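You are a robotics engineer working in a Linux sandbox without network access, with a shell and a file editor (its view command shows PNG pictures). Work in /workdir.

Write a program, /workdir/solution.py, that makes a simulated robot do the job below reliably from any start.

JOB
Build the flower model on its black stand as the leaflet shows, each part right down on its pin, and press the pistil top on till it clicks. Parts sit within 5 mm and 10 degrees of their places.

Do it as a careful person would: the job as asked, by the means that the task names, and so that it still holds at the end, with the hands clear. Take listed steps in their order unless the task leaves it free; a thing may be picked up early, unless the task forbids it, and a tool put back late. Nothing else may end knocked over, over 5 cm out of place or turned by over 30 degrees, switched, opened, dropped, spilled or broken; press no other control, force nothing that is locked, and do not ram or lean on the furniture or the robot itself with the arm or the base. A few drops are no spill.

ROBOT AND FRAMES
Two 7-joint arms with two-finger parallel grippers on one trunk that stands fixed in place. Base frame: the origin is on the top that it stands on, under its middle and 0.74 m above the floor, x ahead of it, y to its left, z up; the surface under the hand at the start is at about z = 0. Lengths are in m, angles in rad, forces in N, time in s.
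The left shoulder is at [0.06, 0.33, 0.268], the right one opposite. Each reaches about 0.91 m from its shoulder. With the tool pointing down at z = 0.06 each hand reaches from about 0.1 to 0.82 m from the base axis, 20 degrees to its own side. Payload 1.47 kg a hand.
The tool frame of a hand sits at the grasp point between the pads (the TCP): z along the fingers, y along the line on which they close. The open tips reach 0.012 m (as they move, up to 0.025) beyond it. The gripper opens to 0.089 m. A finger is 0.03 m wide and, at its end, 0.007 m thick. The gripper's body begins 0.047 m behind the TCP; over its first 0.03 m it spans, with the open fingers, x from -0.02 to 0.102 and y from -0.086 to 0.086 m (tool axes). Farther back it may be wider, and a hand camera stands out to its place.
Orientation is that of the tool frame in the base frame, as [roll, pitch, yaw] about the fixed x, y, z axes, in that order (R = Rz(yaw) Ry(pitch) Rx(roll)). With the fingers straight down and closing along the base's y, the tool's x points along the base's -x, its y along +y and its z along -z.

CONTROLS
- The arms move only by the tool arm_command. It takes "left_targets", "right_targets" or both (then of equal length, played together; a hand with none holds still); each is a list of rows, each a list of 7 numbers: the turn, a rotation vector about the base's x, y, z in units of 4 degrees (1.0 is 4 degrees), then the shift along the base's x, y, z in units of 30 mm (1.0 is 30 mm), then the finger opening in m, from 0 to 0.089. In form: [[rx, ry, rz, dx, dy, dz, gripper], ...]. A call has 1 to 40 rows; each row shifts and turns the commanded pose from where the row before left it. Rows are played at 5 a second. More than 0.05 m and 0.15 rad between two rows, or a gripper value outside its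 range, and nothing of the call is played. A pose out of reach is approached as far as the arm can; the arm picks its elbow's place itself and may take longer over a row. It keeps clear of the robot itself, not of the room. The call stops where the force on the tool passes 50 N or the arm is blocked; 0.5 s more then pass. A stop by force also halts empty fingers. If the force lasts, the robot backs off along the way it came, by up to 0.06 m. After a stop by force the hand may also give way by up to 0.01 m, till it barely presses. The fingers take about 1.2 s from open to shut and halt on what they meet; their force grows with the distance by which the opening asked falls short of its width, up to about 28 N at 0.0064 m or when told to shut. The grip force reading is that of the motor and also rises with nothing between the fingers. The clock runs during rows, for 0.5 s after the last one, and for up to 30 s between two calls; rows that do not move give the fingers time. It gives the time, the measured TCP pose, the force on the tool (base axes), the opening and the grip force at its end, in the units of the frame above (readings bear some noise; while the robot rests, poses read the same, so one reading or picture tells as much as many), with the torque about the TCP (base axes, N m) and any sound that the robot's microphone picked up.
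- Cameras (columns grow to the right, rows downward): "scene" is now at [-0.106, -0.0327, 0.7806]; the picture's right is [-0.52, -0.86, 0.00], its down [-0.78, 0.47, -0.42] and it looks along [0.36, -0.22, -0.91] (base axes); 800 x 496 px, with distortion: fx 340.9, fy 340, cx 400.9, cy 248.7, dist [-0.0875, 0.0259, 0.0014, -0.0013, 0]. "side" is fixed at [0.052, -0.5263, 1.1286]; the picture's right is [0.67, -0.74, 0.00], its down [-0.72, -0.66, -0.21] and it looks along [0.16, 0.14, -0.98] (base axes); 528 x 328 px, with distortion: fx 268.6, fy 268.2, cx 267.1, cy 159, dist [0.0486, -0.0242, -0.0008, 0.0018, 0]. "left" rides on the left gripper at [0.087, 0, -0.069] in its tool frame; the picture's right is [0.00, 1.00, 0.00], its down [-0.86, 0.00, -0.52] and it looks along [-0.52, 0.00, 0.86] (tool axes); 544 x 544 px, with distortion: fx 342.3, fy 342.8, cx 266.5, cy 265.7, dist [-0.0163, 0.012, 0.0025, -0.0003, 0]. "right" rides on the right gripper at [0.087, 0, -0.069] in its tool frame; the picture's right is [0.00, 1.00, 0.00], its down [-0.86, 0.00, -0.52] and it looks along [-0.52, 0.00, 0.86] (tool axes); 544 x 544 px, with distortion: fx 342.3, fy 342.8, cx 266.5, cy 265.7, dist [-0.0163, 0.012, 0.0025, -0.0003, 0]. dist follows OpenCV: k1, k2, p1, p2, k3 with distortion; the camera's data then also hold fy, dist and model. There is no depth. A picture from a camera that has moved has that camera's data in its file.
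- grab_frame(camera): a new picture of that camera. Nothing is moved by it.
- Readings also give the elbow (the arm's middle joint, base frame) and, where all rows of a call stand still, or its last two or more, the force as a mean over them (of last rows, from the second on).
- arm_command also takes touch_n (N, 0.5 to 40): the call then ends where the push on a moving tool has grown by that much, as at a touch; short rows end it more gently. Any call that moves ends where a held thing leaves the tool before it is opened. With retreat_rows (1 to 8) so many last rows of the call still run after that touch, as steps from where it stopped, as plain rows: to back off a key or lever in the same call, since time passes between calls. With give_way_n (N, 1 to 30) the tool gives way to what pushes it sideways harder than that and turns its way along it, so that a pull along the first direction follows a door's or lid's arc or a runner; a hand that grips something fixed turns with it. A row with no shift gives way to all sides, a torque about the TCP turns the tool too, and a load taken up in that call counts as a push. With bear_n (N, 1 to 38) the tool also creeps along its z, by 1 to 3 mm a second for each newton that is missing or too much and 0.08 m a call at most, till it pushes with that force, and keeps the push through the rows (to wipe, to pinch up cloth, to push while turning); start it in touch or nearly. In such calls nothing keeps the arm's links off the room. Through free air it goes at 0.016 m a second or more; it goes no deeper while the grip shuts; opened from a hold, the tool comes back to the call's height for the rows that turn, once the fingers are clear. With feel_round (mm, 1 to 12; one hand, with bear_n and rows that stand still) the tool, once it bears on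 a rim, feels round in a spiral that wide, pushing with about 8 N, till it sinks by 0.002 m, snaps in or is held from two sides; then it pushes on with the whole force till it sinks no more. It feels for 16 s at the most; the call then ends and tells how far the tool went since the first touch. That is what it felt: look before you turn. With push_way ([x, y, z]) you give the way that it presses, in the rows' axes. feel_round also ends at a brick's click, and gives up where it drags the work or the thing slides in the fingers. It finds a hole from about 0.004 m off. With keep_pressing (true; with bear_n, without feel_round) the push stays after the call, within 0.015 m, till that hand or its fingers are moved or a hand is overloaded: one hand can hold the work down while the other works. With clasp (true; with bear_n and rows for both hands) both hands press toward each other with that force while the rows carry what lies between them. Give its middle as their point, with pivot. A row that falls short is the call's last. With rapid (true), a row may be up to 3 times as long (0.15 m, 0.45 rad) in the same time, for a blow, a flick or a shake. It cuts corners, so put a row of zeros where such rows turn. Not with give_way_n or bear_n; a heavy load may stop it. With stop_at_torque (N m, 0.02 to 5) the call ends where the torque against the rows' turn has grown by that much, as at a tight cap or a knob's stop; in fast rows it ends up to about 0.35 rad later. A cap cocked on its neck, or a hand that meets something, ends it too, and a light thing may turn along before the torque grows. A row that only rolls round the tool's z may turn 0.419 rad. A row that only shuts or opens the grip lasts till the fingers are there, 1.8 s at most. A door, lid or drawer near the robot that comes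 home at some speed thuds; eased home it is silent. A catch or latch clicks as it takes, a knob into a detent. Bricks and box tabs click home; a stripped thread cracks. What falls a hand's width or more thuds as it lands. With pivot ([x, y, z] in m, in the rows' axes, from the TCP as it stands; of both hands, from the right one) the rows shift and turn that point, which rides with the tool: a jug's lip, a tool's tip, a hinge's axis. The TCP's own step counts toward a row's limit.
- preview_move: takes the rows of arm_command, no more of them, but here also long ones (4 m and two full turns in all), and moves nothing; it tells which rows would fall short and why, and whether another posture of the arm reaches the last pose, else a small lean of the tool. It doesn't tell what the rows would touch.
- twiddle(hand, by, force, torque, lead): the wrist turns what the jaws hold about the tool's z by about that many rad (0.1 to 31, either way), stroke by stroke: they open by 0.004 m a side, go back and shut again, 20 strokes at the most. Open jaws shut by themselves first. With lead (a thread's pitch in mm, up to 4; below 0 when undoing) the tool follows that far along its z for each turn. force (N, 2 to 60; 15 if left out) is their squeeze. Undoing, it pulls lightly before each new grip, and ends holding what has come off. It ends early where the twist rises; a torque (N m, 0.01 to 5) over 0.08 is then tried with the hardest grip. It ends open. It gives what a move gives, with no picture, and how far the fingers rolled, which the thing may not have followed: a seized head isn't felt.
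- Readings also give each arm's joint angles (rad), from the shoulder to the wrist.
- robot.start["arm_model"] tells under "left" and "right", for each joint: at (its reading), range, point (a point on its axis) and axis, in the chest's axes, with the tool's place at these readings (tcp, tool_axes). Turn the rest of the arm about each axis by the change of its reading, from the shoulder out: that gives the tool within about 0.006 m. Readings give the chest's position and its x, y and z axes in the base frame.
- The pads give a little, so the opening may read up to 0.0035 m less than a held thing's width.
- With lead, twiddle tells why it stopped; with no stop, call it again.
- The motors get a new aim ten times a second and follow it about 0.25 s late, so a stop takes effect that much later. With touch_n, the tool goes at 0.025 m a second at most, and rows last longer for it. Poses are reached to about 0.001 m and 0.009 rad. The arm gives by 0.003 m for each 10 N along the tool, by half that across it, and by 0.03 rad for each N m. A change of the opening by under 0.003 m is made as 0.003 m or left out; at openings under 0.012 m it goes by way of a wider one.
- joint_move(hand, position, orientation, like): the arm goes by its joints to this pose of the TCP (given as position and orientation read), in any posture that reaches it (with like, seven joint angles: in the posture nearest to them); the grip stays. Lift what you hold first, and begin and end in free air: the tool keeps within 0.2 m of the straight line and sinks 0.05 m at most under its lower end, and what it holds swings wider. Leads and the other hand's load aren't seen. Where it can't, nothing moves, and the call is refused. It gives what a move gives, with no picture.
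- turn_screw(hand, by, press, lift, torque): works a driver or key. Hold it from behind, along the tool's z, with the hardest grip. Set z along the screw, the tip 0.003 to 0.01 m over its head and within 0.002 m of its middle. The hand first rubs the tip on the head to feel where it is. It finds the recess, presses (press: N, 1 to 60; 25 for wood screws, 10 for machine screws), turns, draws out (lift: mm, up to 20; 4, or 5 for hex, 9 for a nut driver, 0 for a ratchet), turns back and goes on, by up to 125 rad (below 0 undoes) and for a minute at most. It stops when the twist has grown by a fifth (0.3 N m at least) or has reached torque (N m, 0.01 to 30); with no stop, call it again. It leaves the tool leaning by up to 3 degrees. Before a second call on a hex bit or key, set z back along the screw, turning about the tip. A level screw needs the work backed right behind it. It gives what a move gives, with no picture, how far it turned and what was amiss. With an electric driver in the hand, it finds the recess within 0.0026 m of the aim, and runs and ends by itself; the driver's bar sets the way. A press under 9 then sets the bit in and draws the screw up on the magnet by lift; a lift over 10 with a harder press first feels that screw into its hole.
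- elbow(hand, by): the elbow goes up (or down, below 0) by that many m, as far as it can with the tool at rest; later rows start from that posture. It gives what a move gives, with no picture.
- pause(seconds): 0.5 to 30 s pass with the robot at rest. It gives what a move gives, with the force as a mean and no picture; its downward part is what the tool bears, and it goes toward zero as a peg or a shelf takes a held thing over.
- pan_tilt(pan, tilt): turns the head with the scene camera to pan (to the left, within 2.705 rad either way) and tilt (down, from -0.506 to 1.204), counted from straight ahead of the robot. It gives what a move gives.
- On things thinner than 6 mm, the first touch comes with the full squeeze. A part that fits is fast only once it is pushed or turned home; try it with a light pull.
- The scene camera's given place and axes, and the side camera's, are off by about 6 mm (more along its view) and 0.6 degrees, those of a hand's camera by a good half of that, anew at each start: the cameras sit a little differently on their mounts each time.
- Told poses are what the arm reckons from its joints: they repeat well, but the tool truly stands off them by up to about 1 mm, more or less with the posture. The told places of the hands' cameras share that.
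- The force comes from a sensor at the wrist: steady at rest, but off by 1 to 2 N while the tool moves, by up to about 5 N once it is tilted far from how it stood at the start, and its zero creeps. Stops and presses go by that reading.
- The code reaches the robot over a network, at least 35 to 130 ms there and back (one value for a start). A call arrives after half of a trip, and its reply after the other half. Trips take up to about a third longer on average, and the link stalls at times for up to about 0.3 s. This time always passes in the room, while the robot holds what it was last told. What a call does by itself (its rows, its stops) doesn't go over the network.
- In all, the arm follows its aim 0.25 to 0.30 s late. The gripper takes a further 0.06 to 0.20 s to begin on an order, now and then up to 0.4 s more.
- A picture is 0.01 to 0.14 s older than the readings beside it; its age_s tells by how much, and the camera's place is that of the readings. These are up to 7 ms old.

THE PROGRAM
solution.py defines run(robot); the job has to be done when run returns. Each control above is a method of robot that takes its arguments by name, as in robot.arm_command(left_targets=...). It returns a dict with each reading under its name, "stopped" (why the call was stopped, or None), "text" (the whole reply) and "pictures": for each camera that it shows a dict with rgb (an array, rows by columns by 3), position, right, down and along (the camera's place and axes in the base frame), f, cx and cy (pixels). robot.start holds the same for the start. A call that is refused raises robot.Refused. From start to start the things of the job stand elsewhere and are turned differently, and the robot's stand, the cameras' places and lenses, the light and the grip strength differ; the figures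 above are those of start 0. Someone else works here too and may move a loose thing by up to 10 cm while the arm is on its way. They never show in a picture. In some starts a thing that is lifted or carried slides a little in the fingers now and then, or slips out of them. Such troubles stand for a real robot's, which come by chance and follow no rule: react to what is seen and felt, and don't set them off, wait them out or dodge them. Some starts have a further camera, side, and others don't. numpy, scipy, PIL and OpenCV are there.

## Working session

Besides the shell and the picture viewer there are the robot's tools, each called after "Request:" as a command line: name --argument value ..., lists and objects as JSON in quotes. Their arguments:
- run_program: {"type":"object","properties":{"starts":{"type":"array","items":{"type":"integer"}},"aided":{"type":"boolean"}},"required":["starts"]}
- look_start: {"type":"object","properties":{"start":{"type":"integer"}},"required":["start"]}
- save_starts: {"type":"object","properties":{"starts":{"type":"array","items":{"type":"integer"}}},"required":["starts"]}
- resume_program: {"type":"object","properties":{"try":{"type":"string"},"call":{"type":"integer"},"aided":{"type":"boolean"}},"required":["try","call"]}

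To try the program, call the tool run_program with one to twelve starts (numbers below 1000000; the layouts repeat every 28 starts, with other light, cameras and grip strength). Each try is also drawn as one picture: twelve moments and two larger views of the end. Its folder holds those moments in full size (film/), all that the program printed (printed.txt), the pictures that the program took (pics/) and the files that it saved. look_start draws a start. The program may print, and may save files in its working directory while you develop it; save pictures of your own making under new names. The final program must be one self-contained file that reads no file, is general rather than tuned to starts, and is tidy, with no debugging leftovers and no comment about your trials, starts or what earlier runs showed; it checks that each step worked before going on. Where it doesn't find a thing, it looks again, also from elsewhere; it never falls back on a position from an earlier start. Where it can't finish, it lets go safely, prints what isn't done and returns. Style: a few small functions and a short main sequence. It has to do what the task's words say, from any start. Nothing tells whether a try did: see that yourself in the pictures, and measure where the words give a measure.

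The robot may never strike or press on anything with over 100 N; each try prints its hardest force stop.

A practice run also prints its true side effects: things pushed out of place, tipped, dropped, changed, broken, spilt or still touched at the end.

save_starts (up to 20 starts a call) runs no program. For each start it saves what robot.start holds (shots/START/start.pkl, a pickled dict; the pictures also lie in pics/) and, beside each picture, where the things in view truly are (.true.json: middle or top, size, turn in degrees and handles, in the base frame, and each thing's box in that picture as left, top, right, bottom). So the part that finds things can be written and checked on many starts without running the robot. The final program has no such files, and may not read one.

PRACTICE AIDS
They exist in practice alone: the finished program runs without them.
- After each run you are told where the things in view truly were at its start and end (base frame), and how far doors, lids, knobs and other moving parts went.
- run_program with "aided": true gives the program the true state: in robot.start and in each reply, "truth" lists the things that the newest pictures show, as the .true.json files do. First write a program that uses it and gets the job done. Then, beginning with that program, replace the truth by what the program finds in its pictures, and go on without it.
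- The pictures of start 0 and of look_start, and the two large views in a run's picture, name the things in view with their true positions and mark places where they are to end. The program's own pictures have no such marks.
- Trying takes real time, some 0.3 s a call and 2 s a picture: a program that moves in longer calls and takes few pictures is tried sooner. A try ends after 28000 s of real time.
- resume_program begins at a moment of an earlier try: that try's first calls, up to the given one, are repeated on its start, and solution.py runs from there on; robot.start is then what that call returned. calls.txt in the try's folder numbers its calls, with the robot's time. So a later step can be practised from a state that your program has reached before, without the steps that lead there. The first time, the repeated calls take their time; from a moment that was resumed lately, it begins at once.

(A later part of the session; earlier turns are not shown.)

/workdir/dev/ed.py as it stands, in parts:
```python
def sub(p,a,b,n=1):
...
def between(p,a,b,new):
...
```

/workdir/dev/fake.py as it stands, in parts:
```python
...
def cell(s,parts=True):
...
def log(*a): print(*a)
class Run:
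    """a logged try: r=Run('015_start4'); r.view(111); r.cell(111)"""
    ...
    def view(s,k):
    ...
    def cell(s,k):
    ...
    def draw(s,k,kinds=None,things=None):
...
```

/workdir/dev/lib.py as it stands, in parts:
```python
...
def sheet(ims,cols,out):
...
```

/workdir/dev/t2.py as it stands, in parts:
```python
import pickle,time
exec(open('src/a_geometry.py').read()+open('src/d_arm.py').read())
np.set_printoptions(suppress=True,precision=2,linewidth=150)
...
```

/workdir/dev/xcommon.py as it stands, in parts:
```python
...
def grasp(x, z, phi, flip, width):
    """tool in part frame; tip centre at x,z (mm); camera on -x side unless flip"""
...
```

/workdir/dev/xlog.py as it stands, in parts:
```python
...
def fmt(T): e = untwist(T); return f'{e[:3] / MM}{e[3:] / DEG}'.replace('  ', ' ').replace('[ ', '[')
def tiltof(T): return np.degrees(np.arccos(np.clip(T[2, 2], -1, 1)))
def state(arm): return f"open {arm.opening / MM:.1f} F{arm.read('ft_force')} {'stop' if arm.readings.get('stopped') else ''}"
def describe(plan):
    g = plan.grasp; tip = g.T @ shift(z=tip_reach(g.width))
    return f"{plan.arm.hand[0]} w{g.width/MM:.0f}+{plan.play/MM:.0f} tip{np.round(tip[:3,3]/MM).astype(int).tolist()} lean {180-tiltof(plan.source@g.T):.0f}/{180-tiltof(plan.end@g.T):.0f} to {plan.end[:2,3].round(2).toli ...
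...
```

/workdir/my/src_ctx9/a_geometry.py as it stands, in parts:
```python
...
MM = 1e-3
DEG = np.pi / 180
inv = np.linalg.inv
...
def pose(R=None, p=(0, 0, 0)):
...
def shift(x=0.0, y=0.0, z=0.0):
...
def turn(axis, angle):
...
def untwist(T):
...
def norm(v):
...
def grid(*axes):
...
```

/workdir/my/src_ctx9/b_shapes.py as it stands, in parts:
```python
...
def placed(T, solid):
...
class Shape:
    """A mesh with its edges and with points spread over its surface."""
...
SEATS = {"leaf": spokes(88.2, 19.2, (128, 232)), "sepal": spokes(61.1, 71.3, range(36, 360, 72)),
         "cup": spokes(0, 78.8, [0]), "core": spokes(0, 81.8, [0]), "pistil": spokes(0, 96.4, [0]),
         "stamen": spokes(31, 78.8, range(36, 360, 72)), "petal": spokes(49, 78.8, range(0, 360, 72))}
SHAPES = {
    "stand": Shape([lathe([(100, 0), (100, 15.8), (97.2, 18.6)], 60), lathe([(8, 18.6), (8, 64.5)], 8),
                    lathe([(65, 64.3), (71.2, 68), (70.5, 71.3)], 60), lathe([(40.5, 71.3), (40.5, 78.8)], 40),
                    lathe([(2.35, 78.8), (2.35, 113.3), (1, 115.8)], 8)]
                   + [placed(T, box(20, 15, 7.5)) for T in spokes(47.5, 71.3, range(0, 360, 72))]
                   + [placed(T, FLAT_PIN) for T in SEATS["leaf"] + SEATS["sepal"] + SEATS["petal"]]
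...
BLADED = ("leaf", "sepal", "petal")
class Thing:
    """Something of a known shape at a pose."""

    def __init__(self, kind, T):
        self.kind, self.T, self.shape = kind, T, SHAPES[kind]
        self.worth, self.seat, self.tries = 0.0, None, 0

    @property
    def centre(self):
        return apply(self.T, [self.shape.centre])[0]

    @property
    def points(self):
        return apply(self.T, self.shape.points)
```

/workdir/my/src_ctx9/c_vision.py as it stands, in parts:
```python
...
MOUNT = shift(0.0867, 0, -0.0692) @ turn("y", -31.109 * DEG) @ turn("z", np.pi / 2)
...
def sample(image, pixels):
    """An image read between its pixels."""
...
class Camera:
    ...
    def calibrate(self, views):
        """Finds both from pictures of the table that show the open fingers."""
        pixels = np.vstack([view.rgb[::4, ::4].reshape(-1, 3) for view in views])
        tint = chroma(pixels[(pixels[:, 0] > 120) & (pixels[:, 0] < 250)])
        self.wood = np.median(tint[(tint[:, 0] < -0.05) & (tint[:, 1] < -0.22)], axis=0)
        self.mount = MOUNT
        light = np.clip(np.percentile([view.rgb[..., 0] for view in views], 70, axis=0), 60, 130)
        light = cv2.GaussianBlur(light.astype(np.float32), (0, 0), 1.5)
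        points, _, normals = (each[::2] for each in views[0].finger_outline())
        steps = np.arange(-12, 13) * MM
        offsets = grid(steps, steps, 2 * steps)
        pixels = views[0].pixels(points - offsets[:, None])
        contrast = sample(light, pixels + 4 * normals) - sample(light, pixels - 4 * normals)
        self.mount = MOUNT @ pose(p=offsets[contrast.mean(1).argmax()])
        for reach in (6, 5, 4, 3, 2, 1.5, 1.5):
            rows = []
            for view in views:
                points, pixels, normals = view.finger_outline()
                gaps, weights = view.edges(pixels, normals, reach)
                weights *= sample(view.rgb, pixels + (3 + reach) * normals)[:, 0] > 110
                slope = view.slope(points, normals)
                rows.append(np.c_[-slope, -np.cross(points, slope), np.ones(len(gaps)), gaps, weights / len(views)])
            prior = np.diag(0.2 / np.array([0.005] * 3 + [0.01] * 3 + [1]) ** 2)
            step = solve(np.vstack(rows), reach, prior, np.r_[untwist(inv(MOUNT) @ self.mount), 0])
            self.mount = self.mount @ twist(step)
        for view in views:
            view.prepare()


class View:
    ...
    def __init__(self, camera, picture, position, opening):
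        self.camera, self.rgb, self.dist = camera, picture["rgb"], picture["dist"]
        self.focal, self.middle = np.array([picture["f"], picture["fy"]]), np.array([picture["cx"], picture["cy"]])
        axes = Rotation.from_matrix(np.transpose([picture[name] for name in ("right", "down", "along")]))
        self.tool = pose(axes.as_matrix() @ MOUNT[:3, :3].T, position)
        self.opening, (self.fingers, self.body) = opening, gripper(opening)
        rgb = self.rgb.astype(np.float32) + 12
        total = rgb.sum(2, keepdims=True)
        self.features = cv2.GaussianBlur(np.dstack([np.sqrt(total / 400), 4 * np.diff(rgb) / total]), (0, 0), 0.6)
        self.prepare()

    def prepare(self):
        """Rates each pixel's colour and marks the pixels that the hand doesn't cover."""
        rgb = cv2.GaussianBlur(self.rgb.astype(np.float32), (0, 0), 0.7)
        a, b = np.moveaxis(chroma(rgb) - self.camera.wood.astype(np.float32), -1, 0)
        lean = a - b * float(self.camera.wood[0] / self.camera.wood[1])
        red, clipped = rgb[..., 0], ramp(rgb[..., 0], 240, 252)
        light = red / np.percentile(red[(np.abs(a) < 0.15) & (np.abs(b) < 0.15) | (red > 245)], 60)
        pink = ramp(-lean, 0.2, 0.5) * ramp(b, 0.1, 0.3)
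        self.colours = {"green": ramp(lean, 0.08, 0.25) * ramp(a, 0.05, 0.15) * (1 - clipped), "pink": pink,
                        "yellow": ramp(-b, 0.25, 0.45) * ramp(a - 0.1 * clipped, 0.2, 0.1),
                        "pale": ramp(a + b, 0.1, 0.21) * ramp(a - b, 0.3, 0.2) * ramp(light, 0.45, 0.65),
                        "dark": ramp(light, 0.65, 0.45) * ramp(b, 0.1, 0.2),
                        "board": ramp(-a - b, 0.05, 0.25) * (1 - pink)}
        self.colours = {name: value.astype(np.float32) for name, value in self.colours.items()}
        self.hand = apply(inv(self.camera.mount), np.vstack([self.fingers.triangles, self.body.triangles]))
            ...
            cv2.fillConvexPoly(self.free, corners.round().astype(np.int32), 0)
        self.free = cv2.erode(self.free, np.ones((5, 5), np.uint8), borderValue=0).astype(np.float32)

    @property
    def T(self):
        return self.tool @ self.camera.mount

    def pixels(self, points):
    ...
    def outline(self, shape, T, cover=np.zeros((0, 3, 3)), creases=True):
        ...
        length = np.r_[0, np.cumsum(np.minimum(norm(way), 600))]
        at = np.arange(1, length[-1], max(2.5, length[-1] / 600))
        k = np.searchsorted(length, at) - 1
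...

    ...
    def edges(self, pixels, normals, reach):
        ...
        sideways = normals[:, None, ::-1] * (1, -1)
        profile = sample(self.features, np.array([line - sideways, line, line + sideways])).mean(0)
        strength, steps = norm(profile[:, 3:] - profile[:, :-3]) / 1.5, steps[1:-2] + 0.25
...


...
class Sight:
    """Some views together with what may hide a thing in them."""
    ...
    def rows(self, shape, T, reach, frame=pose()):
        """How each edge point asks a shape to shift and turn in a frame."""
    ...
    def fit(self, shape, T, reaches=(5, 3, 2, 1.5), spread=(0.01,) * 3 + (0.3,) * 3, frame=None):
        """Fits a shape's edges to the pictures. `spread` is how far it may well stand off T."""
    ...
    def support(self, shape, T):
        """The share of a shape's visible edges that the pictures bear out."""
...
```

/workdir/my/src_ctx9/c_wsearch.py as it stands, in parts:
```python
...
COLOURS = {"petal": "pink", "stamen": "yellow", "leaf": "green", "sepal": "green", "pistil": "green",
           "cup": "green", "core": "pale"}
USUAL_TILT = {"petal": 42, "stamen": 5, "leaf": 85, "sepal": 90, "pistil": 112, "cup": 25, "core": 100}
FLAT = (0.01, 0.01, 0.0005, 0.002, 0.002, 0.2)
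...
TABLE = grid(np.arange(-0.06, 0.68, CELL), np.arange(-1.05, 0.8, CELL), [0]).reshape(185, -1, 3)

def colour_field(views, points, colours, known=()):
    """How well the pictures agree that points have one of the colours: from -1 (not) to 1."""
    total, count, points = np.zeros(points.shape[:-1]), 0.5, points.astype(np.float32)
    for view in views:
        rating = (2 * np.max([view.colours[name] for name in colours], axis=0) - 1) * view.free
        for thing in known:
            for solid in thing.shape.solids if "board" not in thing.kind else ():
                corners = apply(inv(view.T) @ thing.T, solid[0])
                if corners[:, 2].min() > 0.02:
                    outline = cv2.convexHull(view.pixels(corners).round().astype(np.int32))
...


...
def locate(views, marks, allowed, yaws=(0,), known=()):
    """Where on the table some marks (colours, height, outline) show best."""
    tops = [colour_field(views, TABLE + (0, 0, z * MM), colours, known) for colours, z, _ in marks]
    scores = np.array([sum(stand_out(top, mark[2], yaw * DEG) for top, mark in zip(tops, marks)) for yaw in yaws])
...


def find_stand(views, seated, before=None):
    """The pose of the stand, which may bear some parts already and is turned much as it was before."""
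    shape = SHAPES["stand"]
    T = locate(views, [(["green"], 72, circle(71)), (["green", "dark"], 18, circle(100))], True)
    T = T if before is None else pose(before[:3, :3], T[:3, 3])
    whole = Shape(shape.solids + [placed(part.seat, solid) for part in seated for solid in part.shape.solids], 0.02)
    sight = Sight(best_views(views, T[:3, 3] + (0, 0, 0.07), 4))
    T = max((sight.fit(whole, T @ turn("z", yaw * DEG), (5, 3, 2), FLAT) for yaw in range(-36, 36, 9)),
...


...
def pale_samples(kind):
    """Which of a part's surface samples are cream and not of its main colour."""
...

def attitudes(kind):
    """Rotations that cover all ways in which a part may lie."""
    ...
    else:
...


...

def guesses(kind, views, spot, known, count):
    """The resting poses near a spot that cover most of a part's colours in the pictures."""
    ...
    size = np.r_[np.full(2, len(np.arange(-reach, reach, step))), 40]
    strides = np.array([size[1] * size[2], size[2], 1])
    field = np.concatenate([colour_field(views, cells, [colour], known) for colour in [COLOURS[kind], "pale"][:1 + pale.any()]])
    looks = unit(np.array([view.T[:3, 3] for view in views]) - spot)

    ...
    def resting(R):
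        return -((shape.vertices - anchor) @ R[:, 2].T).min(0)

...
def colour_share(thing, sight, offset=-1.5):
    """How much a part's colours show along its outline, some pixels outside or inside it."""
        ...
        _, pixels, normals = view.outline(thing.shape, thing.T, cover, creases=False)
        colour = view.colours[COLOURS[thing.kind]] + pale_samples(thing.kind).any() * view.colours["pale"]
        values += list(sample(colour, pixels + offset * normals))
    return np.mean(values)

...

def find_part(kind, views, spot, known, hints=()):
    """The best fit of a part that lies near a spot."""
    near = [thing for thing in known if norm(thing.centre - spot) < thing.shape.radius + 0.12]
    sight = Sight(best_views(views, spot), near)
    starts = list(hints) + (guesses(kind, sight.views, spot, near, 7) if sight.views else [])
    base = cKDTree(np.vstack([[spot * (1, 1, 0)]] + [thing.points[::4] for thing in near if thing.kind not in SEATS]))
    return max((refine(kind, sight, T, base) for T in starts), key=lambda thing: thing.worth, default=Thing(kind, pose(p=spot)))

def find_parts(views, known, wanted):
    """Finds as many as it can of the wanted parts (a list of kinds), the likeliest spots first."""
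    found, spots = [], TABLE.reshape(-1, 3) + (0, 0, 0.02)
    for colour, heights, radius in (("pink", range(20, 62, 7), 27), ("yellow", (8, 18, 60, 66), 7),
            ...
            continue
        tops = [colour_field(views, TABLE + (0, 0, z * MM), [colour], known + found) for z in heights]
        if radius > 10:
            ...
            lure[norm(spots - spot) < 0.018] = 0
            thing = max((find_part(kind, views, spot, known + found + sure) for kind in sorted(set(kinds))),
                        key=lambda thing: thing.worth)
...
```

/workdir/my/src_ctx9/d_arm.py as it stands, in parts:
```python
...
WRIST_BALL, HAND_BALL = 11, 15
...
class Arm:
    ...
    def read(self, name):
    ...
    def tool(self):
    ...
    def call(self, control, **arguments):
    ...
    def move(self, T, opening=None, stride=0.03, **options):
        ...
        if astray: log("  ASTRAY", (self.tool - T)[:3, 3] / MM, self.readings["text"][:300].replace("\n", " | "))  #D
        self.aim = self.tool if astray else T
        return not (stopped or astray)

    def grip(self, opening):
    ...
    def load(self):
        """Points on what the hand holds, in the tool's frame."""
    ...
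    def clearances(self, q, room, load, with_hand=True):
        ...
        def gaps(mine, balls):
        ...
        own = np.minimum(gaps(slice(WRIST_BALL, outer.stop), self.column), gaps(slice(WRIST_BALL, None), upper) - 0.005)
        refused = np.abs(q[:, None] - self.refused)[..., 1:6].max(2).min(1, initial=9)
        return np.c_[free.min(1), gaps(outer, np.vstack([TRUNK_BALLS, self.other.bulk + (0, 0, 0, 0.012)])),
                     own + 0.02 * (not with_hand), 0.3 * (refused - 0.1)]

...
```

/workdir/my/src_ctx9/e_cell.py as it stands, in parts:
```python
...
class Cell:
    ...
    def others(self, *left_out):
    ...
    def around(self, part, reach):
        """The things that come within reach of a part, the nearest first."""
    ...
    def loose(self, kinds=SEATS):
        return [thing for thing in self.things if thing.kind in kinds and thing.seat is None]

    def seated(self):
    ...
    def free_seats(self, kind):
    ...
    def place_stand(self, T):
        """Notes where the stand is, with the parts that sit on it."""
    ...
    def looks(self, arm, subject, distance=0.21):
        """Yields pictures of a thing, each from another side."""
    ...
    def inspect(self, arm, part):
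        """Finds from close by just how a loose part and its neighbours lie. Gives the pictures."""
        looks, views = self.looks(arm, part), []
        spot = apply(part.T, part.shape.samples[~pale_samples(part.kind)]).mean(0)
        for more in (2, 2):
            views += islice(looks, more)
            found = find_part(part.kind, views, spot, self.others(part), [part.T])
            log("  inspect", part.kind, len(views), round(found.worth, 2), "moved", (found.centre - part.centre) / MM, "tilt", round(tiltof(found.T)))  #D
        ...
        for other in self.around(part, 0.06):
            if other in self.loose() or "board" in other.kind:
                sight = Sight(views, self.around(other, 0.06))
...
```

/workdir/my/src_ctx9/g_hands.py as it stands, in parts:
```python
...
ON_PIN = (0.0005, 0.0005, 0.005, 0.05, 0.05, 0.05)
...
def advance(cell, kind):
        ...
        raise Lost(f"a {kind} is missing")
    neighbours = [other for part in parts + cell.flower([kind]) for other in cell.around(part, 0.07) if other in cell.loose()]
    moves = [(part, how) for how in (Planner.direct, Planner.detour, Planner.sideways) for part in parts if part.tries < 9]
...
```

```bash
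cd /workdir
grep -h -B1 "STOP" runs/0{15,16,17,18,19,20,21,25}*/log.txt | grep STOP | cut -c1-150 | sed 's/^[0-9]* [0-9]* *//' | sed 's/[0-9.]\+/N/g' | sort | uniq -c; grep -l "slipped" runs/*/log.txt; awk '$1>=65 && $1<=72' runs/025_start3/log.txt | cut -c1-200
cat > dev/t27.py <<'EOF'
"""stand fit variants on logged views"""
from fake import *
import re
def whole(c,mode):
    solids=list(c.stand.shape.solids)
    for p in c.seated():
        if mode: solids+=[placed(p.seat,s) for s in (p.shape.solids if mode==2 else p.shape.solids[:1])]
    return Shape(solids,0.02)
res={}
for s in sys.argv[1:]:
    r=Run('021_start'+s); L=open(r.dir+'/log.txt').read().split('\n')
    ks=sorted({int(l.split()[0]) for l in L if len(l.split())>2 and l.split()[2]=='stand'}&set(r.recs))
    ks=[k for k in ks if any(t[0]=='stamen' and t[2] is not None for t in r.recs[k]['things'])]
    # reference: stand pose when the 3rd stamen was on
    for k in ks:
        c=r.cell(k); held=[a.part for a in c.arms if a.part]
        if not held or held[0].kind!='petal': ref=c.stand.T if not any(t.kind=='petal' for t in c.seated()) else ref; continue
        v=r.view(k); c.place_stand(ref); row=[]
        held[0].T=v.tool@inv(c.arms[v.side=='right'].grasp.T)
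        for mode in (0,1,2):
            W=whole(c,mode); S=Sight([v],held+[p for p in c.seated() if mode==0 or mode==1 and p.kind in BLADED])
            T=S.fit(W,ref,(6,4,2,1.5),(0.005,0.005,0.002,0.003,0.003,0.05)); e=untwist(inv(ref)@T); n=len(S.rows(W,T,2))
            seat=min(c.free_seats('petal'),key=lambda x:norm((ref@x-held[0].T)[:2,3])); d=(inv(ref@seat)@T@seat)[:3,3]
            row.append([d[0]/MM,d[1]/MM,d[2]/MM,e[5]/DEG,S.support(W,T),n])
        res.setdefault(s,[]).append([k,len(c.free_seats('petal')),*np.ravel(row)])
pickle.dump(res,open('/workdir/my/t27_%s.pkl'%sys.argv[1],'wb'))
EOF
cd dev; export OMP_NUM_THREADS=1; time (python t27.py 0 1 3 4 & python t27.py 6 11 12 13; wait); python - <<'EOF'
import pickle,numpy as np
np.set_printoptions(suppress=True,precision=2,linewidth=160)
res={**pickle.load(open('/workdir/my/t27_0.pkl','rb')),**pickle.load(open('/workdir/my/t27_6.pkl','rb'))}
A=np.vstack([np.array(v) for v in res.values()]); print(len(A))
for m in range(3):
    B=A[:,2+6*m:8+6*m]; print(m,'rms',np.sqrt((B[:,:4]**2).mean(0)),'max',np.abs(B[:,:4]).max(0),'mean z',B[:,2].mean().round(2),'support',np.percentile(B[:,4],[0,5,50]),'n',np.percentile(B[:,5],[0,5,50]))
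for s,v in res.items():
    v=np.array(v); print(s,[np.round(np.std(v[:,2+6*m:6+6*m],axis=0),1).tolist() for m in range(3)])
EOF
```

```text
     14 N   STOP arm_command stopped in row N (left hand): the force on the tool changed by as much as was asked; the commanded pose now lies on the 
      3 N   STOP arm_command stopped in row N (left hand): the force on the tool changed by as much as was asked; the commanded pose now lies on the r
      9 N   STOP arm_command stopped in row N (right hand): the force on the tool changed by as much as was asked; the commanded pose now lies on the
     11 N   STOP arm_command stopped in row N (right hand): the force on the tool changed by as much as was asked; the commanded pose now lies on the 
      3 N  N   STOP arm_command stopped in row N (left hand): the force on the tool changed by as much as was asked; the commanded pose now lies on the r
      2 N  N   STOP arm_command stopped in row N (right hand): the force on the tool changed by as much as was asked; the commanded pose now lies on the
      5 STOP arm_command stopped in row N (left hand): it sank and bears again, or is held from two sides; the commanded pose is now the measured on
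      5 STOP arm_command stopped in row N (right hand): it sank and bears again, or is held from two sides; the commanded pose is now the measured 
     15 STOP arm_command stopped in row N (right hand): it sank and bears again, or is held from two sides; the commanded pose is now the measured o
      1 STOP arm_command stopped in row N (right hand): it sank and bears again, or is held from two sides; the commanded pose is now the measured on
      3 STOP arm_command stopped in row N (right hand): the arm was blocked (arm near the robot's body); the commanded pose is now the measured one
      2 STOP arm_command stopped in row N (right hand): the held thing left the tool; the commanded pose is now the measured one
      2 STOP joint_move stopped (right hand): the held thing left the tool; the commanded pose is now the measured one
runs/021_start2/log.txt
runs/025_start3/log.txt
65 134 EXP cup plain (0, 1.5) True depth 7.4 at [-0.2  0.7] rot [0.1 0.  0.2] dF [-0.3 -0.8  0.1] t 4.9
66 135   STOP arm_command stopped in row 5 (right hand): the held thing left the tool; the commanded pose is now the measured one
70 138 TROUBLE a cup has slipped out
177
0 rms [0.84 0.86 0.76 0.49] max [4.53 6.21 2.48 2.12] mean z -0.34 support [0.   0.27 0.46] n [ 0. 14. 80.]
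1 rms [0.72 0.72 0.58 0.37] max [3.23 3.05 1.51 1.51] mean z 0.21 support [0.   0.3  0.43] n [ 0.  19.8 83. ]
2 rms [0.67 0.69 0.62 0.34] max [2.05 2.83 2.   1.15] mean z 0.36 support [0.   0.26 0.42] n [ 0.  17.8 75. ]
0 [[1.0, 0.8, 0.6, 0.5], [0.9, 0.7, 0.5, 0.2], [0.9, 0.8, 0.4, 0.1]]
1 [[1.1, 0.8, 0.8, 0.7], [1.2, 1.1, 0.6, 0.3], [1.1, 1.2, 0.6, 0.3]]
3 [[0.9, 0.8, 0.7, 0.4], [0.8, 0.7, 0.5, 0.2], [0.8, 0.6, 0.5, 0.2]]
4 [[0.8, 1.2, 0.8, 0.5], [0.5, 0.7, 0.6, 0.4], [0.5, 0.5, 0.5, 0.2]]
6 [[0.9, 0.4, 0.6, 0.3], [0.6, 0.3, 0.3, 0.2], [0.3, 0.3, 0.3, 0.3]]
11 [[0.3, 0.6, 0.6, 0.3], [0.3, 0.5, 0.7, 0.2], [0.4, 0.4, 0.5, 0.1]]
12 [[0.6, 0.7, 0.4, 0.4], [0.6, 0.6, 0.5, 0.1], [0.6, 0.5, 0.3, 0.2]]
13 [[0.4, 0.7, 0.5, 0.2], [0.4, 0.6, 0.6, 0.2], [0.5, 0.5, 0.4, 0.2]]
real	0m29.649s
user	0m52.488s
sys	0m0.892s
```

```bash
cd /workdir/dev && PYTHONPATH=. python - <<'EOF'
from ed import *
# memory
between('src/c_vision.py','        steps = np.arange(-12, 13) * MM\n','        for reach in (6, 5, 4, 3, 2, 1.5, 1.5):','''        steps = np.arange(-12, 13) * MM
        offsets = grid(steps, steps, 2 * steps)
        contrast = [(sample(light, pixels + 4 * normals) - sample(light, pixels - 4 * normals)).mean(1)
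                    for pixels in (views[0].pixels(points - some[:, None]) for some in np.split(offsets, len(steps)))]
        self.mount = MOUNT @ pose(p=offsets[np.argmax(contrast)])
''')
sub('src/c_vision.py','''        self.features = cv2.GaussianBlur(np.dstack([np.sqrt(total / 400), 4 * np.diff(rgb) / total]), (0, 0), 0.6)
''','''        features = cv2.GaussianBlur(np.dstack([np.sqrt(total / 400), 4 * np.diff(rgb) / total]), (0, 0), 0.6)
        self.features = (8000 * features).astype(np.int16)
''')
sub('src/c_vision.py','np.array([line - sideways, line, line + sideways])).mean(0)','np.array([line - sideways, line, line + sideways])).mean(0) / 8000')
sub('src/c_vision.py','{name: value.astype(np.float32) for name, value in self.colours.items()}','{name: (255 * value).astype(np.uint8) for name, value in self.colours.items()}')
sub('src/c_vision.py','''np.ones((5, 5), np.uint8), borderValue=0).astype(np.float32)
''','''np.ones((5, 5), np.uint8), borderValue=0)

    def colour(self, names):
        """How much each pixel has one of some colours, from 0 to 1."""
        return np.max([self.colours[name] for name in names], axis=0) / np.float32(255)
''')
sub('src/c_wsearch.py','(2 * np.max([view.colours[name] for name in colours], axis=0) - 1) * view.free','(2 * view.colour(colours) - 1) * view.free')
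sub('src/c_wsearch.py','''        colour = view.colours[COLOURS[thing.kind]] + pale_samples(thing.kind).any() * view.colours["pale"]
        values += list(sample(colour, pixels + offset * normals))
''','''        shares = [sample(view.colours[name], pixels + offset * normals) / 255 for name in colours(thing.kind)]
        values += list(sum(shares))
''')
sub('src/c_wsearch.py','''def attitudes(kind):''','''def colours(kind):
    return [COLOURS[kind], "pale"][:1 + pale_samples(kind).any()]


def attitudes(kind):''')
sub('src/c_wsearch.py','for colour in [COLOURS[kind], "pale"][:1 + pale.any()]])','for colour in colours(kind)])')
sub('src/c_wsearch.py','def colour_field(views, points, colours, known=()):','def colour_field(views, points, names, known=()):')
sub('src/c_wsearch.py','view.colour(colours)','view.colour(names)')
sub('src/c_wsearch.py','(0, 0, z * MM), colours, known) for colours, z, _ in marks]','(0, 0, z * MM), names, known) for names, z, _ in marks]')
sub('src/c_vision.py','max(2.5, length[-1] / 600))','max(2.5, length[-1] / (600 + len(shape.faces) / 4)))')
EOF
cat > t28.py <<'EOF'
"""stand fit: tight/wide"""
from fake import *
res=[]; rnd=np.random.default_rng(0)
for s in sys.argv[1:]:
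    r=Run('021_start'+s); L=open(r.dir+'/log.txt').read().split('\n')
    ks=sorted({int(l.split()[0]) for l in L if len(l.split())>2 and l.split()[2]=='stand'}&set(r.recs))
    ks=[k for k in ks if any(t[0]=='stamen' and t[2] is not None for t in r.recs[k]['things'])]
    for k in ks:
        c=r.cell(k); held=[a.part for a in c.arms if a.part]
        if not held or held[0].kind!='petal': ref=c.stand.T if not any(t.kind=='petal' for t in c.seated()) else ref; continue
        v=r.view(k); c.place_stand(ref); row=[]
        held[0].T=v.tool@inv(c.arms[v.side=='right'].grasp.T)
        W=Shape(c.stand.shape.solids+[placed(p.seat,x) for p in c.seated() for x in p.shape.solids],0.02); S=Sight([v],held)
        seat=min(c.free_seats('petal'),key=lambda x:norm((ref@x-held[0].T)[:2,3]))
        a=rnd.random()*6.3
        for T0 in (ref,shift(0.004*np.cos(a),0.004*np.sin(a))@ref@turn('z',rnd.choice([-2,2])*DEG),shift(0.06*np.cos(a),0.06*np.sin(a))@ref):
          for re_,sp in (((4,2,1.5),(0.001,0.001,0.001,0.002,0.002,0.006)),((6,4,2,1.5),(0.005,0.005,0.002,0.003,0.003,0.05)),((10,7,5,3,2,1.5),(0.005,0.005,0.0005,0.002,0.002,0.03))):
            T=S.fit(W,T0,re_,sp); e=untwist(inv(ref)@T); n=len(S.rows(W,T,2)); d=(inv(ref@seat)@T@seat)[:3,3]
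            row.append([d[0]/MM,d[1]/MM,d[2]/MM,e[5]/DEG,S.support(W,T),n])
        res.append(row)
pickle.dump(res,open('/workdir/my/t28_%s.pkl'%sys.argv[1],'wb'))
EOF
export OMP_NUM_THREADS=1; time (python t28.py 0 1 3 4 & python t28.py 6 11 12 13; wait); cat > t28b.py <<'EOF'
import pickle,numpy as np
np.set_printoptions(suppress=True,precision=2,linewidth=160)
A=np.array(pickle.load(open('/workdir/my/t28_0.pkl','rb'))+pickle.load(open('/workdir/my/t28_6.pkl','rb')))
for m in range(9):
    B=A[:,m]; e=np.hypot(B[:,0],B[:,1]); print(m//3,m%3,'err',np.percentile(e,[50,90,98,100]),'yaw',np.percentile(abs(B[:,3]),[50,90,100]),'support',np.percentile(B[:,4],[0,2,10,50,90,100]),'n',np.percentile(B[:,5],[0,5,25,50]))
EOF
python t28b.py
```

```text
0 0 err [0.64 1.31 2.07 2.37] yaw [0.15 0.49 0.76] support [0.   0.   0.34 0.46 0.55 0.7 ] n [  0.   72.2 216.  278. ]
0 1 err [0.72 1.63 2.25 5.8 ] yaw [0.18 0.54 1.41] support [0.   0.   0.35 0.47 0.56 0.75] n [  0.   69.2 219.  282. ]
0 2 err [0.78 1.66 2.22 4.14] yaw [0.19 0.56 0.93] support [0.   0.   0.36 0.46 0.56 0.73] n [  0.   71.8 219.  278. ]
1 0 err [3.56 5.3  5.67 5.93] yaw [1.86 2.18 2.54] support [0.   0.   0.09 0.16 0.28 0.53] n [  0.   75.6 211.  282. ]
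1 1 err [2.26 4.82 5.64 6.47] yaw [1.17 2.16 3.98] support [0.   0.   0.11 0.24 0.54 0.73] n [  0.   72.6 211.  285. ]
1 2 err [0.93 3.15 5.25 7.08] yaw [0.34 1.88 3.74] support [0.   0.   0.17 0.44 0.55 0.73] n [  0.   74.6 216.  279. ]
2 0 err [60.   60.38 60.79 61.06] yaw [0.06 0.19 0.34] support [0.   0.   0.05 0.08 0.13 0.18] n [  0.   23.6  93.  247. ]
2 1 err [59.9  60.78 61.28 61.81] yaw [0.33 0.87 2.08] support [0.   0.   0.05 0.08 0.14 0.18] n [  0.   23.6  95.  246. ]
2 2 err [59.69 61.34 62.29 63.86] yaw [0.48 1.39 2.66] support [0.   0.   0.05 0.08 0.14 0.17] n [  0.   24.2  94.  245. ]
real	2m4.990s
user	3m28.725s
sys	0m14.201s
```

```bash
cd /workdir/dev && python - <<'EOF'
from fake import *
r=Run('021_start4'); ks=sorted(r.recs)[-4:]
ims=[cv2.resize(r.draw(k,['none']),(400,400),interpolation=cv2.INTER_AREA) for k in ks]
r=Run('021_start11'); ks=[k for k in sorted(r.recs) if 305<k<400]; print(ks)
ims+=[cv2.resize(r.draw(k,['none']),(400,400),interpolation=cv2.INTER_AREA) for k in (ks[1],ks[5],ks[12],ks[-1])]
sheet(ims,4,'/workdir/my/v.png')
EOF
```

```text
[309, 311, 313, 318, 321, 326, 330, 339, 345, 348, 350, 355, 358, 362, 365, 369, 375, 377, 379, 384, 387, 391, 399]
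```

View /workdir/my/v.png

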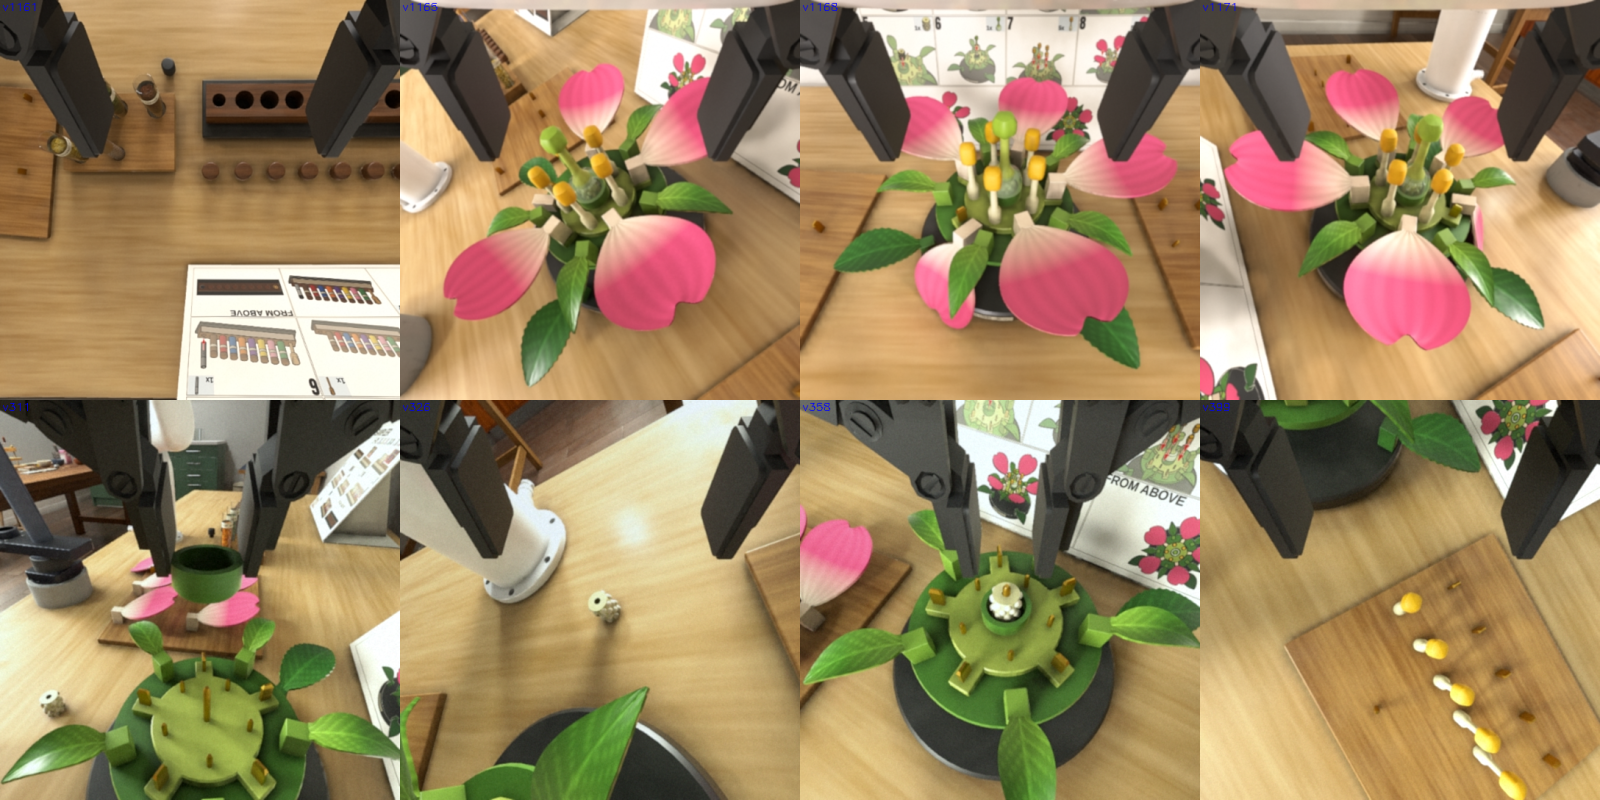

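```bash
cd /workdir/dev && PYTHONPATH=. python - <<'EOF'
from ed import *
# ---- arm
sub('src/d_arm.py','''        self.aim = self.tool if astray else T
        return not (stopped or astray)
''','''        if astray or "blocked" in (stopped or ""):
            self.refused = np.vstack([self.refused, self.posture])
        self.aim = self.tool if astray else T
        return not (stopped or astray)

    def feel(self, depth, **options):
        """Goes down by some depth in a call in which the robot finds the tool's way by touch."""
        count = max(3, round(depth / 0.0007))
        rows = [[0, 0, 0, 0, 0, float(-depth / count / 0.03), self.asked]] * count
        self.call("arm_command", **{f"{self.hand}_targets": rows}, **options)
        self.aim = self.tool
''')
sub('src/d_arm.py','''        refused = np.abs(q[:, None]''','''        own = np.minimum(own + 0.02 * (not with_hand), gaps(slice(WRIST_BALL, HAND_BALL), upper) + 0.004)
        refused = np.abs(q[:, None]''')
sub('src/d_arm.py','own + 0.02 * (not with_hand), 0.3 * (refused - 0.1)]','own, 0.3 * (refused - 0.1)]')
# ---- search
sub('src/c_wsearch.py','''def find_stand(views, seated, before=None):''','''def assembly(seated):
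    """The shape of the stand with some parts on it."""
    return Shape(SHAPES["stand"].solids + [placed(part.seat, solid) for part in seated for solid in part.shape.solids], 0.02)


def find_stand(views, seated, before=None):''')
sub('src/c_wsearch.py','''    shape = SHAPES["stand"]
    T = locate''','''    whole = assembly(seated)
    T = locate''')
sub('src/c_wsearch.py','''    whole = Shape(shape.solids + [placed(part.seat, solid) for part in seated for solid in part.shape.solids], 0.02)
''','')
sub('src/c_wsearch.py','''    for view in views:
        rating = (2 * view.colour(names) - 1) * view.free
        for thing in known:
''','''    for view in views:
        rating = (2 * view.colour(names) - 1) * view.free
        for thing in known:
            if thing.kind == "stand" and "green" not in names and "dark" not in names and bare:
                continue
''') if 0 else None
between('src/c_wsearch.py','def guesses(','    strides =','''def guesses(kind, views, spot, floor, known, count):
    """The poses near a spot, resting at the height `floor`, that cover most of a part's colours in the pictures."""
    shape, pale, step, random = SHAPES[kind], pale_samples(kind), 0.0025, np.random.default_rng(0)
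    anchor = shape.samples[~pale].mean(0)
    reach = norm(shape.vertices - anchor).max() + 0.022
    cells = grid(*np.array([np.arange(-reach, reach, step)] * 2) + spot[:2, None], floor + np.arange(40) * step)
    size = np.r_[np.full(2, len(np.arange(-reach, reach, step))), 40]
''')
sub('src/c_wsearch.py','return -((shape.vertices - anchor) @ R[:, 2].T).min(0)','return floor - ((shape.vertices - anchor) @ R[:, 2].T).min(0)')
sub('src/c_wsearch.py','def find_part(kind, views, spot, known, hints=()):\n    """The best fit of a part that lies near a spot."""',
 'def find_part(kind, views, spot, floor, known, hints=()):\n    """The best fit of a part that lies near a spot, at about the height `floor`."""')
sub('src/c_wsearch.py','guesses(kind, sight.views, spot, near, 7)','guesses(kind, sight.views, spot, floor, near, 7)')
sub('src/c_wsearch.py','''[thing.points[::4] for thing in near if thing.kind not in SEATS]))''','''[thing.points[::4] for thing in near if not thing.loose]))''')
sub('src/c_wsearch.py','''def find_parts(views, known, wanted):
    """Finds as many as it can of the wanted parts (a list of kinds), the likeliest spots first."""
    found, spots = [], TABLE.reshape(-1, 3) + (0, 0, 0.02)''','''def find_parts(views, known, wanted, area=TABLE):
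    """Finds as many as it can of the wanted parts (a list of kinds) on a level area, the likeliest spots first."""
    found, spots, floor = [], area.reshape(-1, 3) + (0, 0, 0.02), area[0, 0, 2]''')
sub('src/c_wsearch.py','tops = [colour_field(views, TABLE + (0, 0, z * MM), [colour]','tops = [colour_field(views, area + (0, 0, z * MM), [colour]')
sub('src/c_wsearch.py','find_part(kind, views, spot, known + found + sure)','find_part(kind, views, spot, floor, known + found + sure)')
sub('src/c_wsearch.py','''        for thing in known:
            for solid in thing.shape.solids if "board" not in thing.kind else ():''','''        for thing in known:
            for solid in thing.shape.solids if thing.loose or SHOWS.get(thing.kind, {*names}) & {*names} else ():''')
sub('src/c_wsearch.py','''USUAL_TILT =''','''SHOWS = {"left board": set(), "right board": set(), "stand": {"green", "dark", "pale"}, "leaf": {"green"},
         "sepal": {"green"}, "petal": {"pink", "pale"}, "stamen": {"yellow", "pale"}}
USUAL_TILT =''')
sub('src/b_shapes.py','''    @property
    def centre(self):''','''    @property
    def loose(self):
        return self.kind in SEATS and self.seat is None

    @property
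    def centre(self):''')
sub('src/e_cell.py','if thing.kind in kinds and thing.seat is None]','if thing.kind in kinds and thing.loose]')
sub('src/e_cell.py','if other in self.loose() or "board"','if other.loose or "board"')
sub('src/g_hands.py','for other in cell.around(part, 0.07) if other in cell.loose()]','for other in cell.around(part, 0.07) if other.loose]')
sub('src/e_cell.py','''            found = find_part(part.kind, views, spot, self.others(part), [part.T])''','''            found = find_part(part.kind, views, spot, floor * (floor > 0.01), self.others(part), [part.T])''')
sub('src/e_cell.py','''        looks, views = self.looks(arm, part), []
''','''        looks, views, floor = self.looks(arm, part), [], part.points[:, 2].min() - 0.005
''')
EOF
cat > t29.py <<'EOF'
"""audit on final views"""
from fake import *
for s in sys.argv[1:]:
    r=Run('021_start'+s); ks=[k for k in sorted(r.recs)[-4:]]; c=r.cell(ks[-1]); views=[r.view(k) for k in ks]
    views=[v for v in views if norm(v.T[:3,3]-c.stand.centre)<0.41]; t=time.time()
    W=assembly(c.seated()); S=Sight(views); T=S.fit(W,c.stand.T,(6,4,2,1.5),(0.005,0.005,0.002,0.003,0.003,0.05)); print(s,len(views),'stand',round(S.support(W,T),2),fmt(inv(c.stand.T)@T)); c.place_stand(T)
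    out=[]
    for p in c.seated():
        sight=Sight(views,{c.stand,*c.seated()}-{p}); place=T@p.seat
        F=max((sight.fit(p.shape,shift(z=z)@place,(4,2,1.5),ON_PIN,shift(z=z)@place) for z in np.arange(3)*0.005),key=lambda F:sight.support(p.shape,F))
        off=untwist(inv(place)@F); th=Thing(p.kind,F)
        out.append(f'{p.kind[:3]} {sight.support(p.shape,F):.2f}/{len(sight.rows(p.shape,F,2))}/c{colour_share(th,sight):.1f} z{off[2]/MM:.1f} {norm(off[3:])/DEG:.0f}°')
    print('  ',', '.join(out),round(time.time()-t))
EOF
export OMP_NUM_THREADS=1; (python t29.py 0 3 4 > /tmp/a & python t29.py 11 12 13 >/tmp/b; wait); cat /tmp/a /tmp/b
```

```text
0 4 stand 0.34 [0.5 0.8 -0.8][-0.  0.3 1.5]
   lea 0.53/222/c0.9 z0.0 1°, lea 0.62/276/c0.9 z1.1 2°, sep 0.49/523/c1.0 z0.5 2°, sep 0.50/556/c0.9 z1.0 1°, sep 0.49/441/c0.9 z1.3 3°, sep 0.47/545/c0.9 z1.1 3°, sep 0.47/547/c1.0 z0.6 2°, cup 0.51/192/c0.9 z0.8 1°, cor 0.39/44/c0.3 z7.7 2°, pis 0.42/564/c0.9 z-1.3 0°, sta 0.46/304/c0.7 z1.0 0°, sta 0.49/311/c0.6 z1.4 0°, sta 0.48/270/c0.7 z0.9 0°, sta 0.51/286/c0.6 z1.3 1°, sta 0.46/277/c0.7 z0.8 1°, pet 0.44/1061/c0.7 z1.9 2°, pet 0.39/1101/c1.1 z1.4 3°, pet 0.51/998/c0.9 z1.8 3°, pet 0.42/1047/c0.8 z1.7 2°, pet 0.39/1195/c1.1 z1.7 3° 9
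3 4 stand 0.44 [0. -0.2 0.6][-0. -0.1 -0.3]
   lea 0.65/371/c1.0 z0.1 1°, lea 0.65/307/c0.9 z0.6 1°, sep 0.56/526/c1.0 z1.2 2°, sep 0.65/526/c1.0 z0.8 2°, sep 0.70/505/c1.0 z0.5 1°, sep 0.62/564/c1.0 z0.9 1°, sep 0.60/517/c1.0 z0.6 1°, cup 0.69/191/c1.0 z1.1 1°, cor 0.65/34/c0.0 z6.9 2°, pis 0.57/553/c0.9 z-1.5 0°, sta 0.60/280/c0.7 z0.7 0°, sta 0.65/280/c0.6 z0.6 1°, sta 0.61/262/c0.7 z0.7 1°, sta 0.66/290/c0.8 z0.8 0°, sta 0.66/245/c0.7 z1.0 1°, pet 0.58/1121/c0.9 z1.6 2°, pet 0.55/1204/c1.1 z1.8 2°, pet 0.55/996/c0.8 z1.4 2°, pet 0.58/990/c0.8 z1.3 2°, pet 0.55/1169/c1.0 z1.8 2° 9
4 3 stand 0.36 [-0.3 -1.5 -2.1][-0.2 0.  0.1]
   lea 0.68/262/c0.9 z0.1 0°, lea 0.61/247/c0.7 z0.4 1°, sep 0.49/336/c1.0 z0.3 1°, sep 0.53/435/c0.9 z0.6 1°, sep 0.56/411/c0.9 z0.8 1°, sep 0.46/393/c0.9 z0.3 1°, sep 0.55/419/c1.0 z1.0 2°, cup 0.56/143/c1.0 z0.8 1°, cor 0.48/16/c0.0 z6.8 2°, pis 0.49/409/c1.0 z-1.6 1°, sta 0.53/180/c0.7 z0.6 0°, sta 0.55/225/c0.6 z1.1 1°, sta 0.60/198/c0.8 z1.1 1°, sta 0.54/194/c0.7 z1.3 1°, sta 0.63/201/c0.7 z1.3 0°, pet 0.41/695/c1.0 z0.9 2°, pet 0.53/706/c1.0 z1.9 3°, pet 0.47/844/c0.8 z1.2 2°, pet 0.47/855/c0.8 z2.0 2°, pet 0.12/853/c0.3 z4.2 1° 7
11 4 stand 0.42 [0.2 -0.2 0.2][-0.2 0. -0. ]
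   lea 0.66/254/c1.0 z1.3 2°, lea 0.64/339/c0.9 z0.3 1°, sep 0.59/573/c1.0 z1.1 2°, sep 0.59/468/c1.0 z0.7 2°, sep 0.58/494/c0.9 z0.6 1°, sep 0.65/572/c1.0 z1.1 1°, sep 0.57/473/c1.0 z0.4 1°, cup 0.61/200/c0.9 z0.7 1°, cor 0.55/32/c0.0 z6.5 2°, pis 0.51/574/c0.9 z-1.4 1°, sta 0.53/277/c0.7 z0.6 0°, sta 0.57/240/c0.6 z0.5 1°, sta 0.60/273/c0.6 z0.5 1°, sta 0.62/309/c0.7 z0.8 0°, sta 0.59/244/c0.7 z1.0 1°, pet 0.51/1129/c0.7 z1.4 2°, pet 0.53/1206/c0.8 z1.6 2°, pet 0.56/1087/c1.0 z1.7 3°, pet 0.54/957/c0.8 z1.3 3°, pet 0.48/1148/c1.0 z1.7 2° 9
12 4 stand 0.48 [0.7 0.2 -0.2][0.1 -0.1 -0.2]
   lea 0.72/362/c0.9 z0.7 1°, lea 0.73/373/c1.0 z0.6 1°, sep 0.66/525/c1.0 z0.7 1°, sep 0.64/448/c1.0 z0.8 2°, sep 0.71/543/c1.0 z1.0 1°, sep 0.68/530/c0.9 z0.9 1°, sep 0.66/496/c1.0 z1.1 1°, cup 0.77/187/c1.0 z1.3 1°, cor 0.35/12/c0.0 z6.5 1°, pis 0.72/549/c0.9 z-1.5 1°, sta 0.77/268/c0.8 z0.6 0°, sta 0.74/273/c0.7 z0.8 1°, sta 0.78/291/c0.7 z0.7 0°, sta 0.73/306/c0.7 z0.6 0°, sta 0.74/272/c0.7 z0.7 1°, pet 0.60/1103/c0.9 z1.6 2°, pet 0.64/1006/c1.1 z1.3 2°, pet 0.57/982/c0.8 z1.4 2°, pet 0.56/1139/c0.8 z1.3 2°, pet 0.58/1046/c1.0 z1.6 2° 9
13 4 stand 0.45 [0.1 0.4 0.1][0. -0.1 -0.2]
   lea 0.71/256/c0.9 z0.5 1°, lea 0.71/342/c0.9 z0.3 1°, sep 0.61/549/c1.0 z1.1 2°, sep 0.60/450/c1.0 z1.2 2°, sep 0.63/514/c1.0 z0.4 1°, sep 0.65/560/c1.0 z0.9 1°, sep 0.62/472/c1.0 z0.6 1°, cup 0.63/195/c1.0 z1.0 1°, cor 0.22/99/c0.1 z9.5 1°, pis 0.56/546/c0.9 z-1.5 0°, sta 0.65/274/c0.7 z0.8 0°, sta 0.67/234/c0.7 z0.8 1°, sta 0.63/264/c0.7 z0.4 1°, sta 0.69/238/c0.7 z0.8 1°, sta 0.65/303/c0.8 z1.1 1°, pet 0.58/1097/c1.1 z1.4 2°, pet 0.53/1171/c0.9 z1.6 2°, pet 0.58/1039/c0.8 z1.5 2°, pet 0.62/885/c1.0 z1.5 2°, pet 0.51/1109/c0.8 z1.5 2° 8
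```

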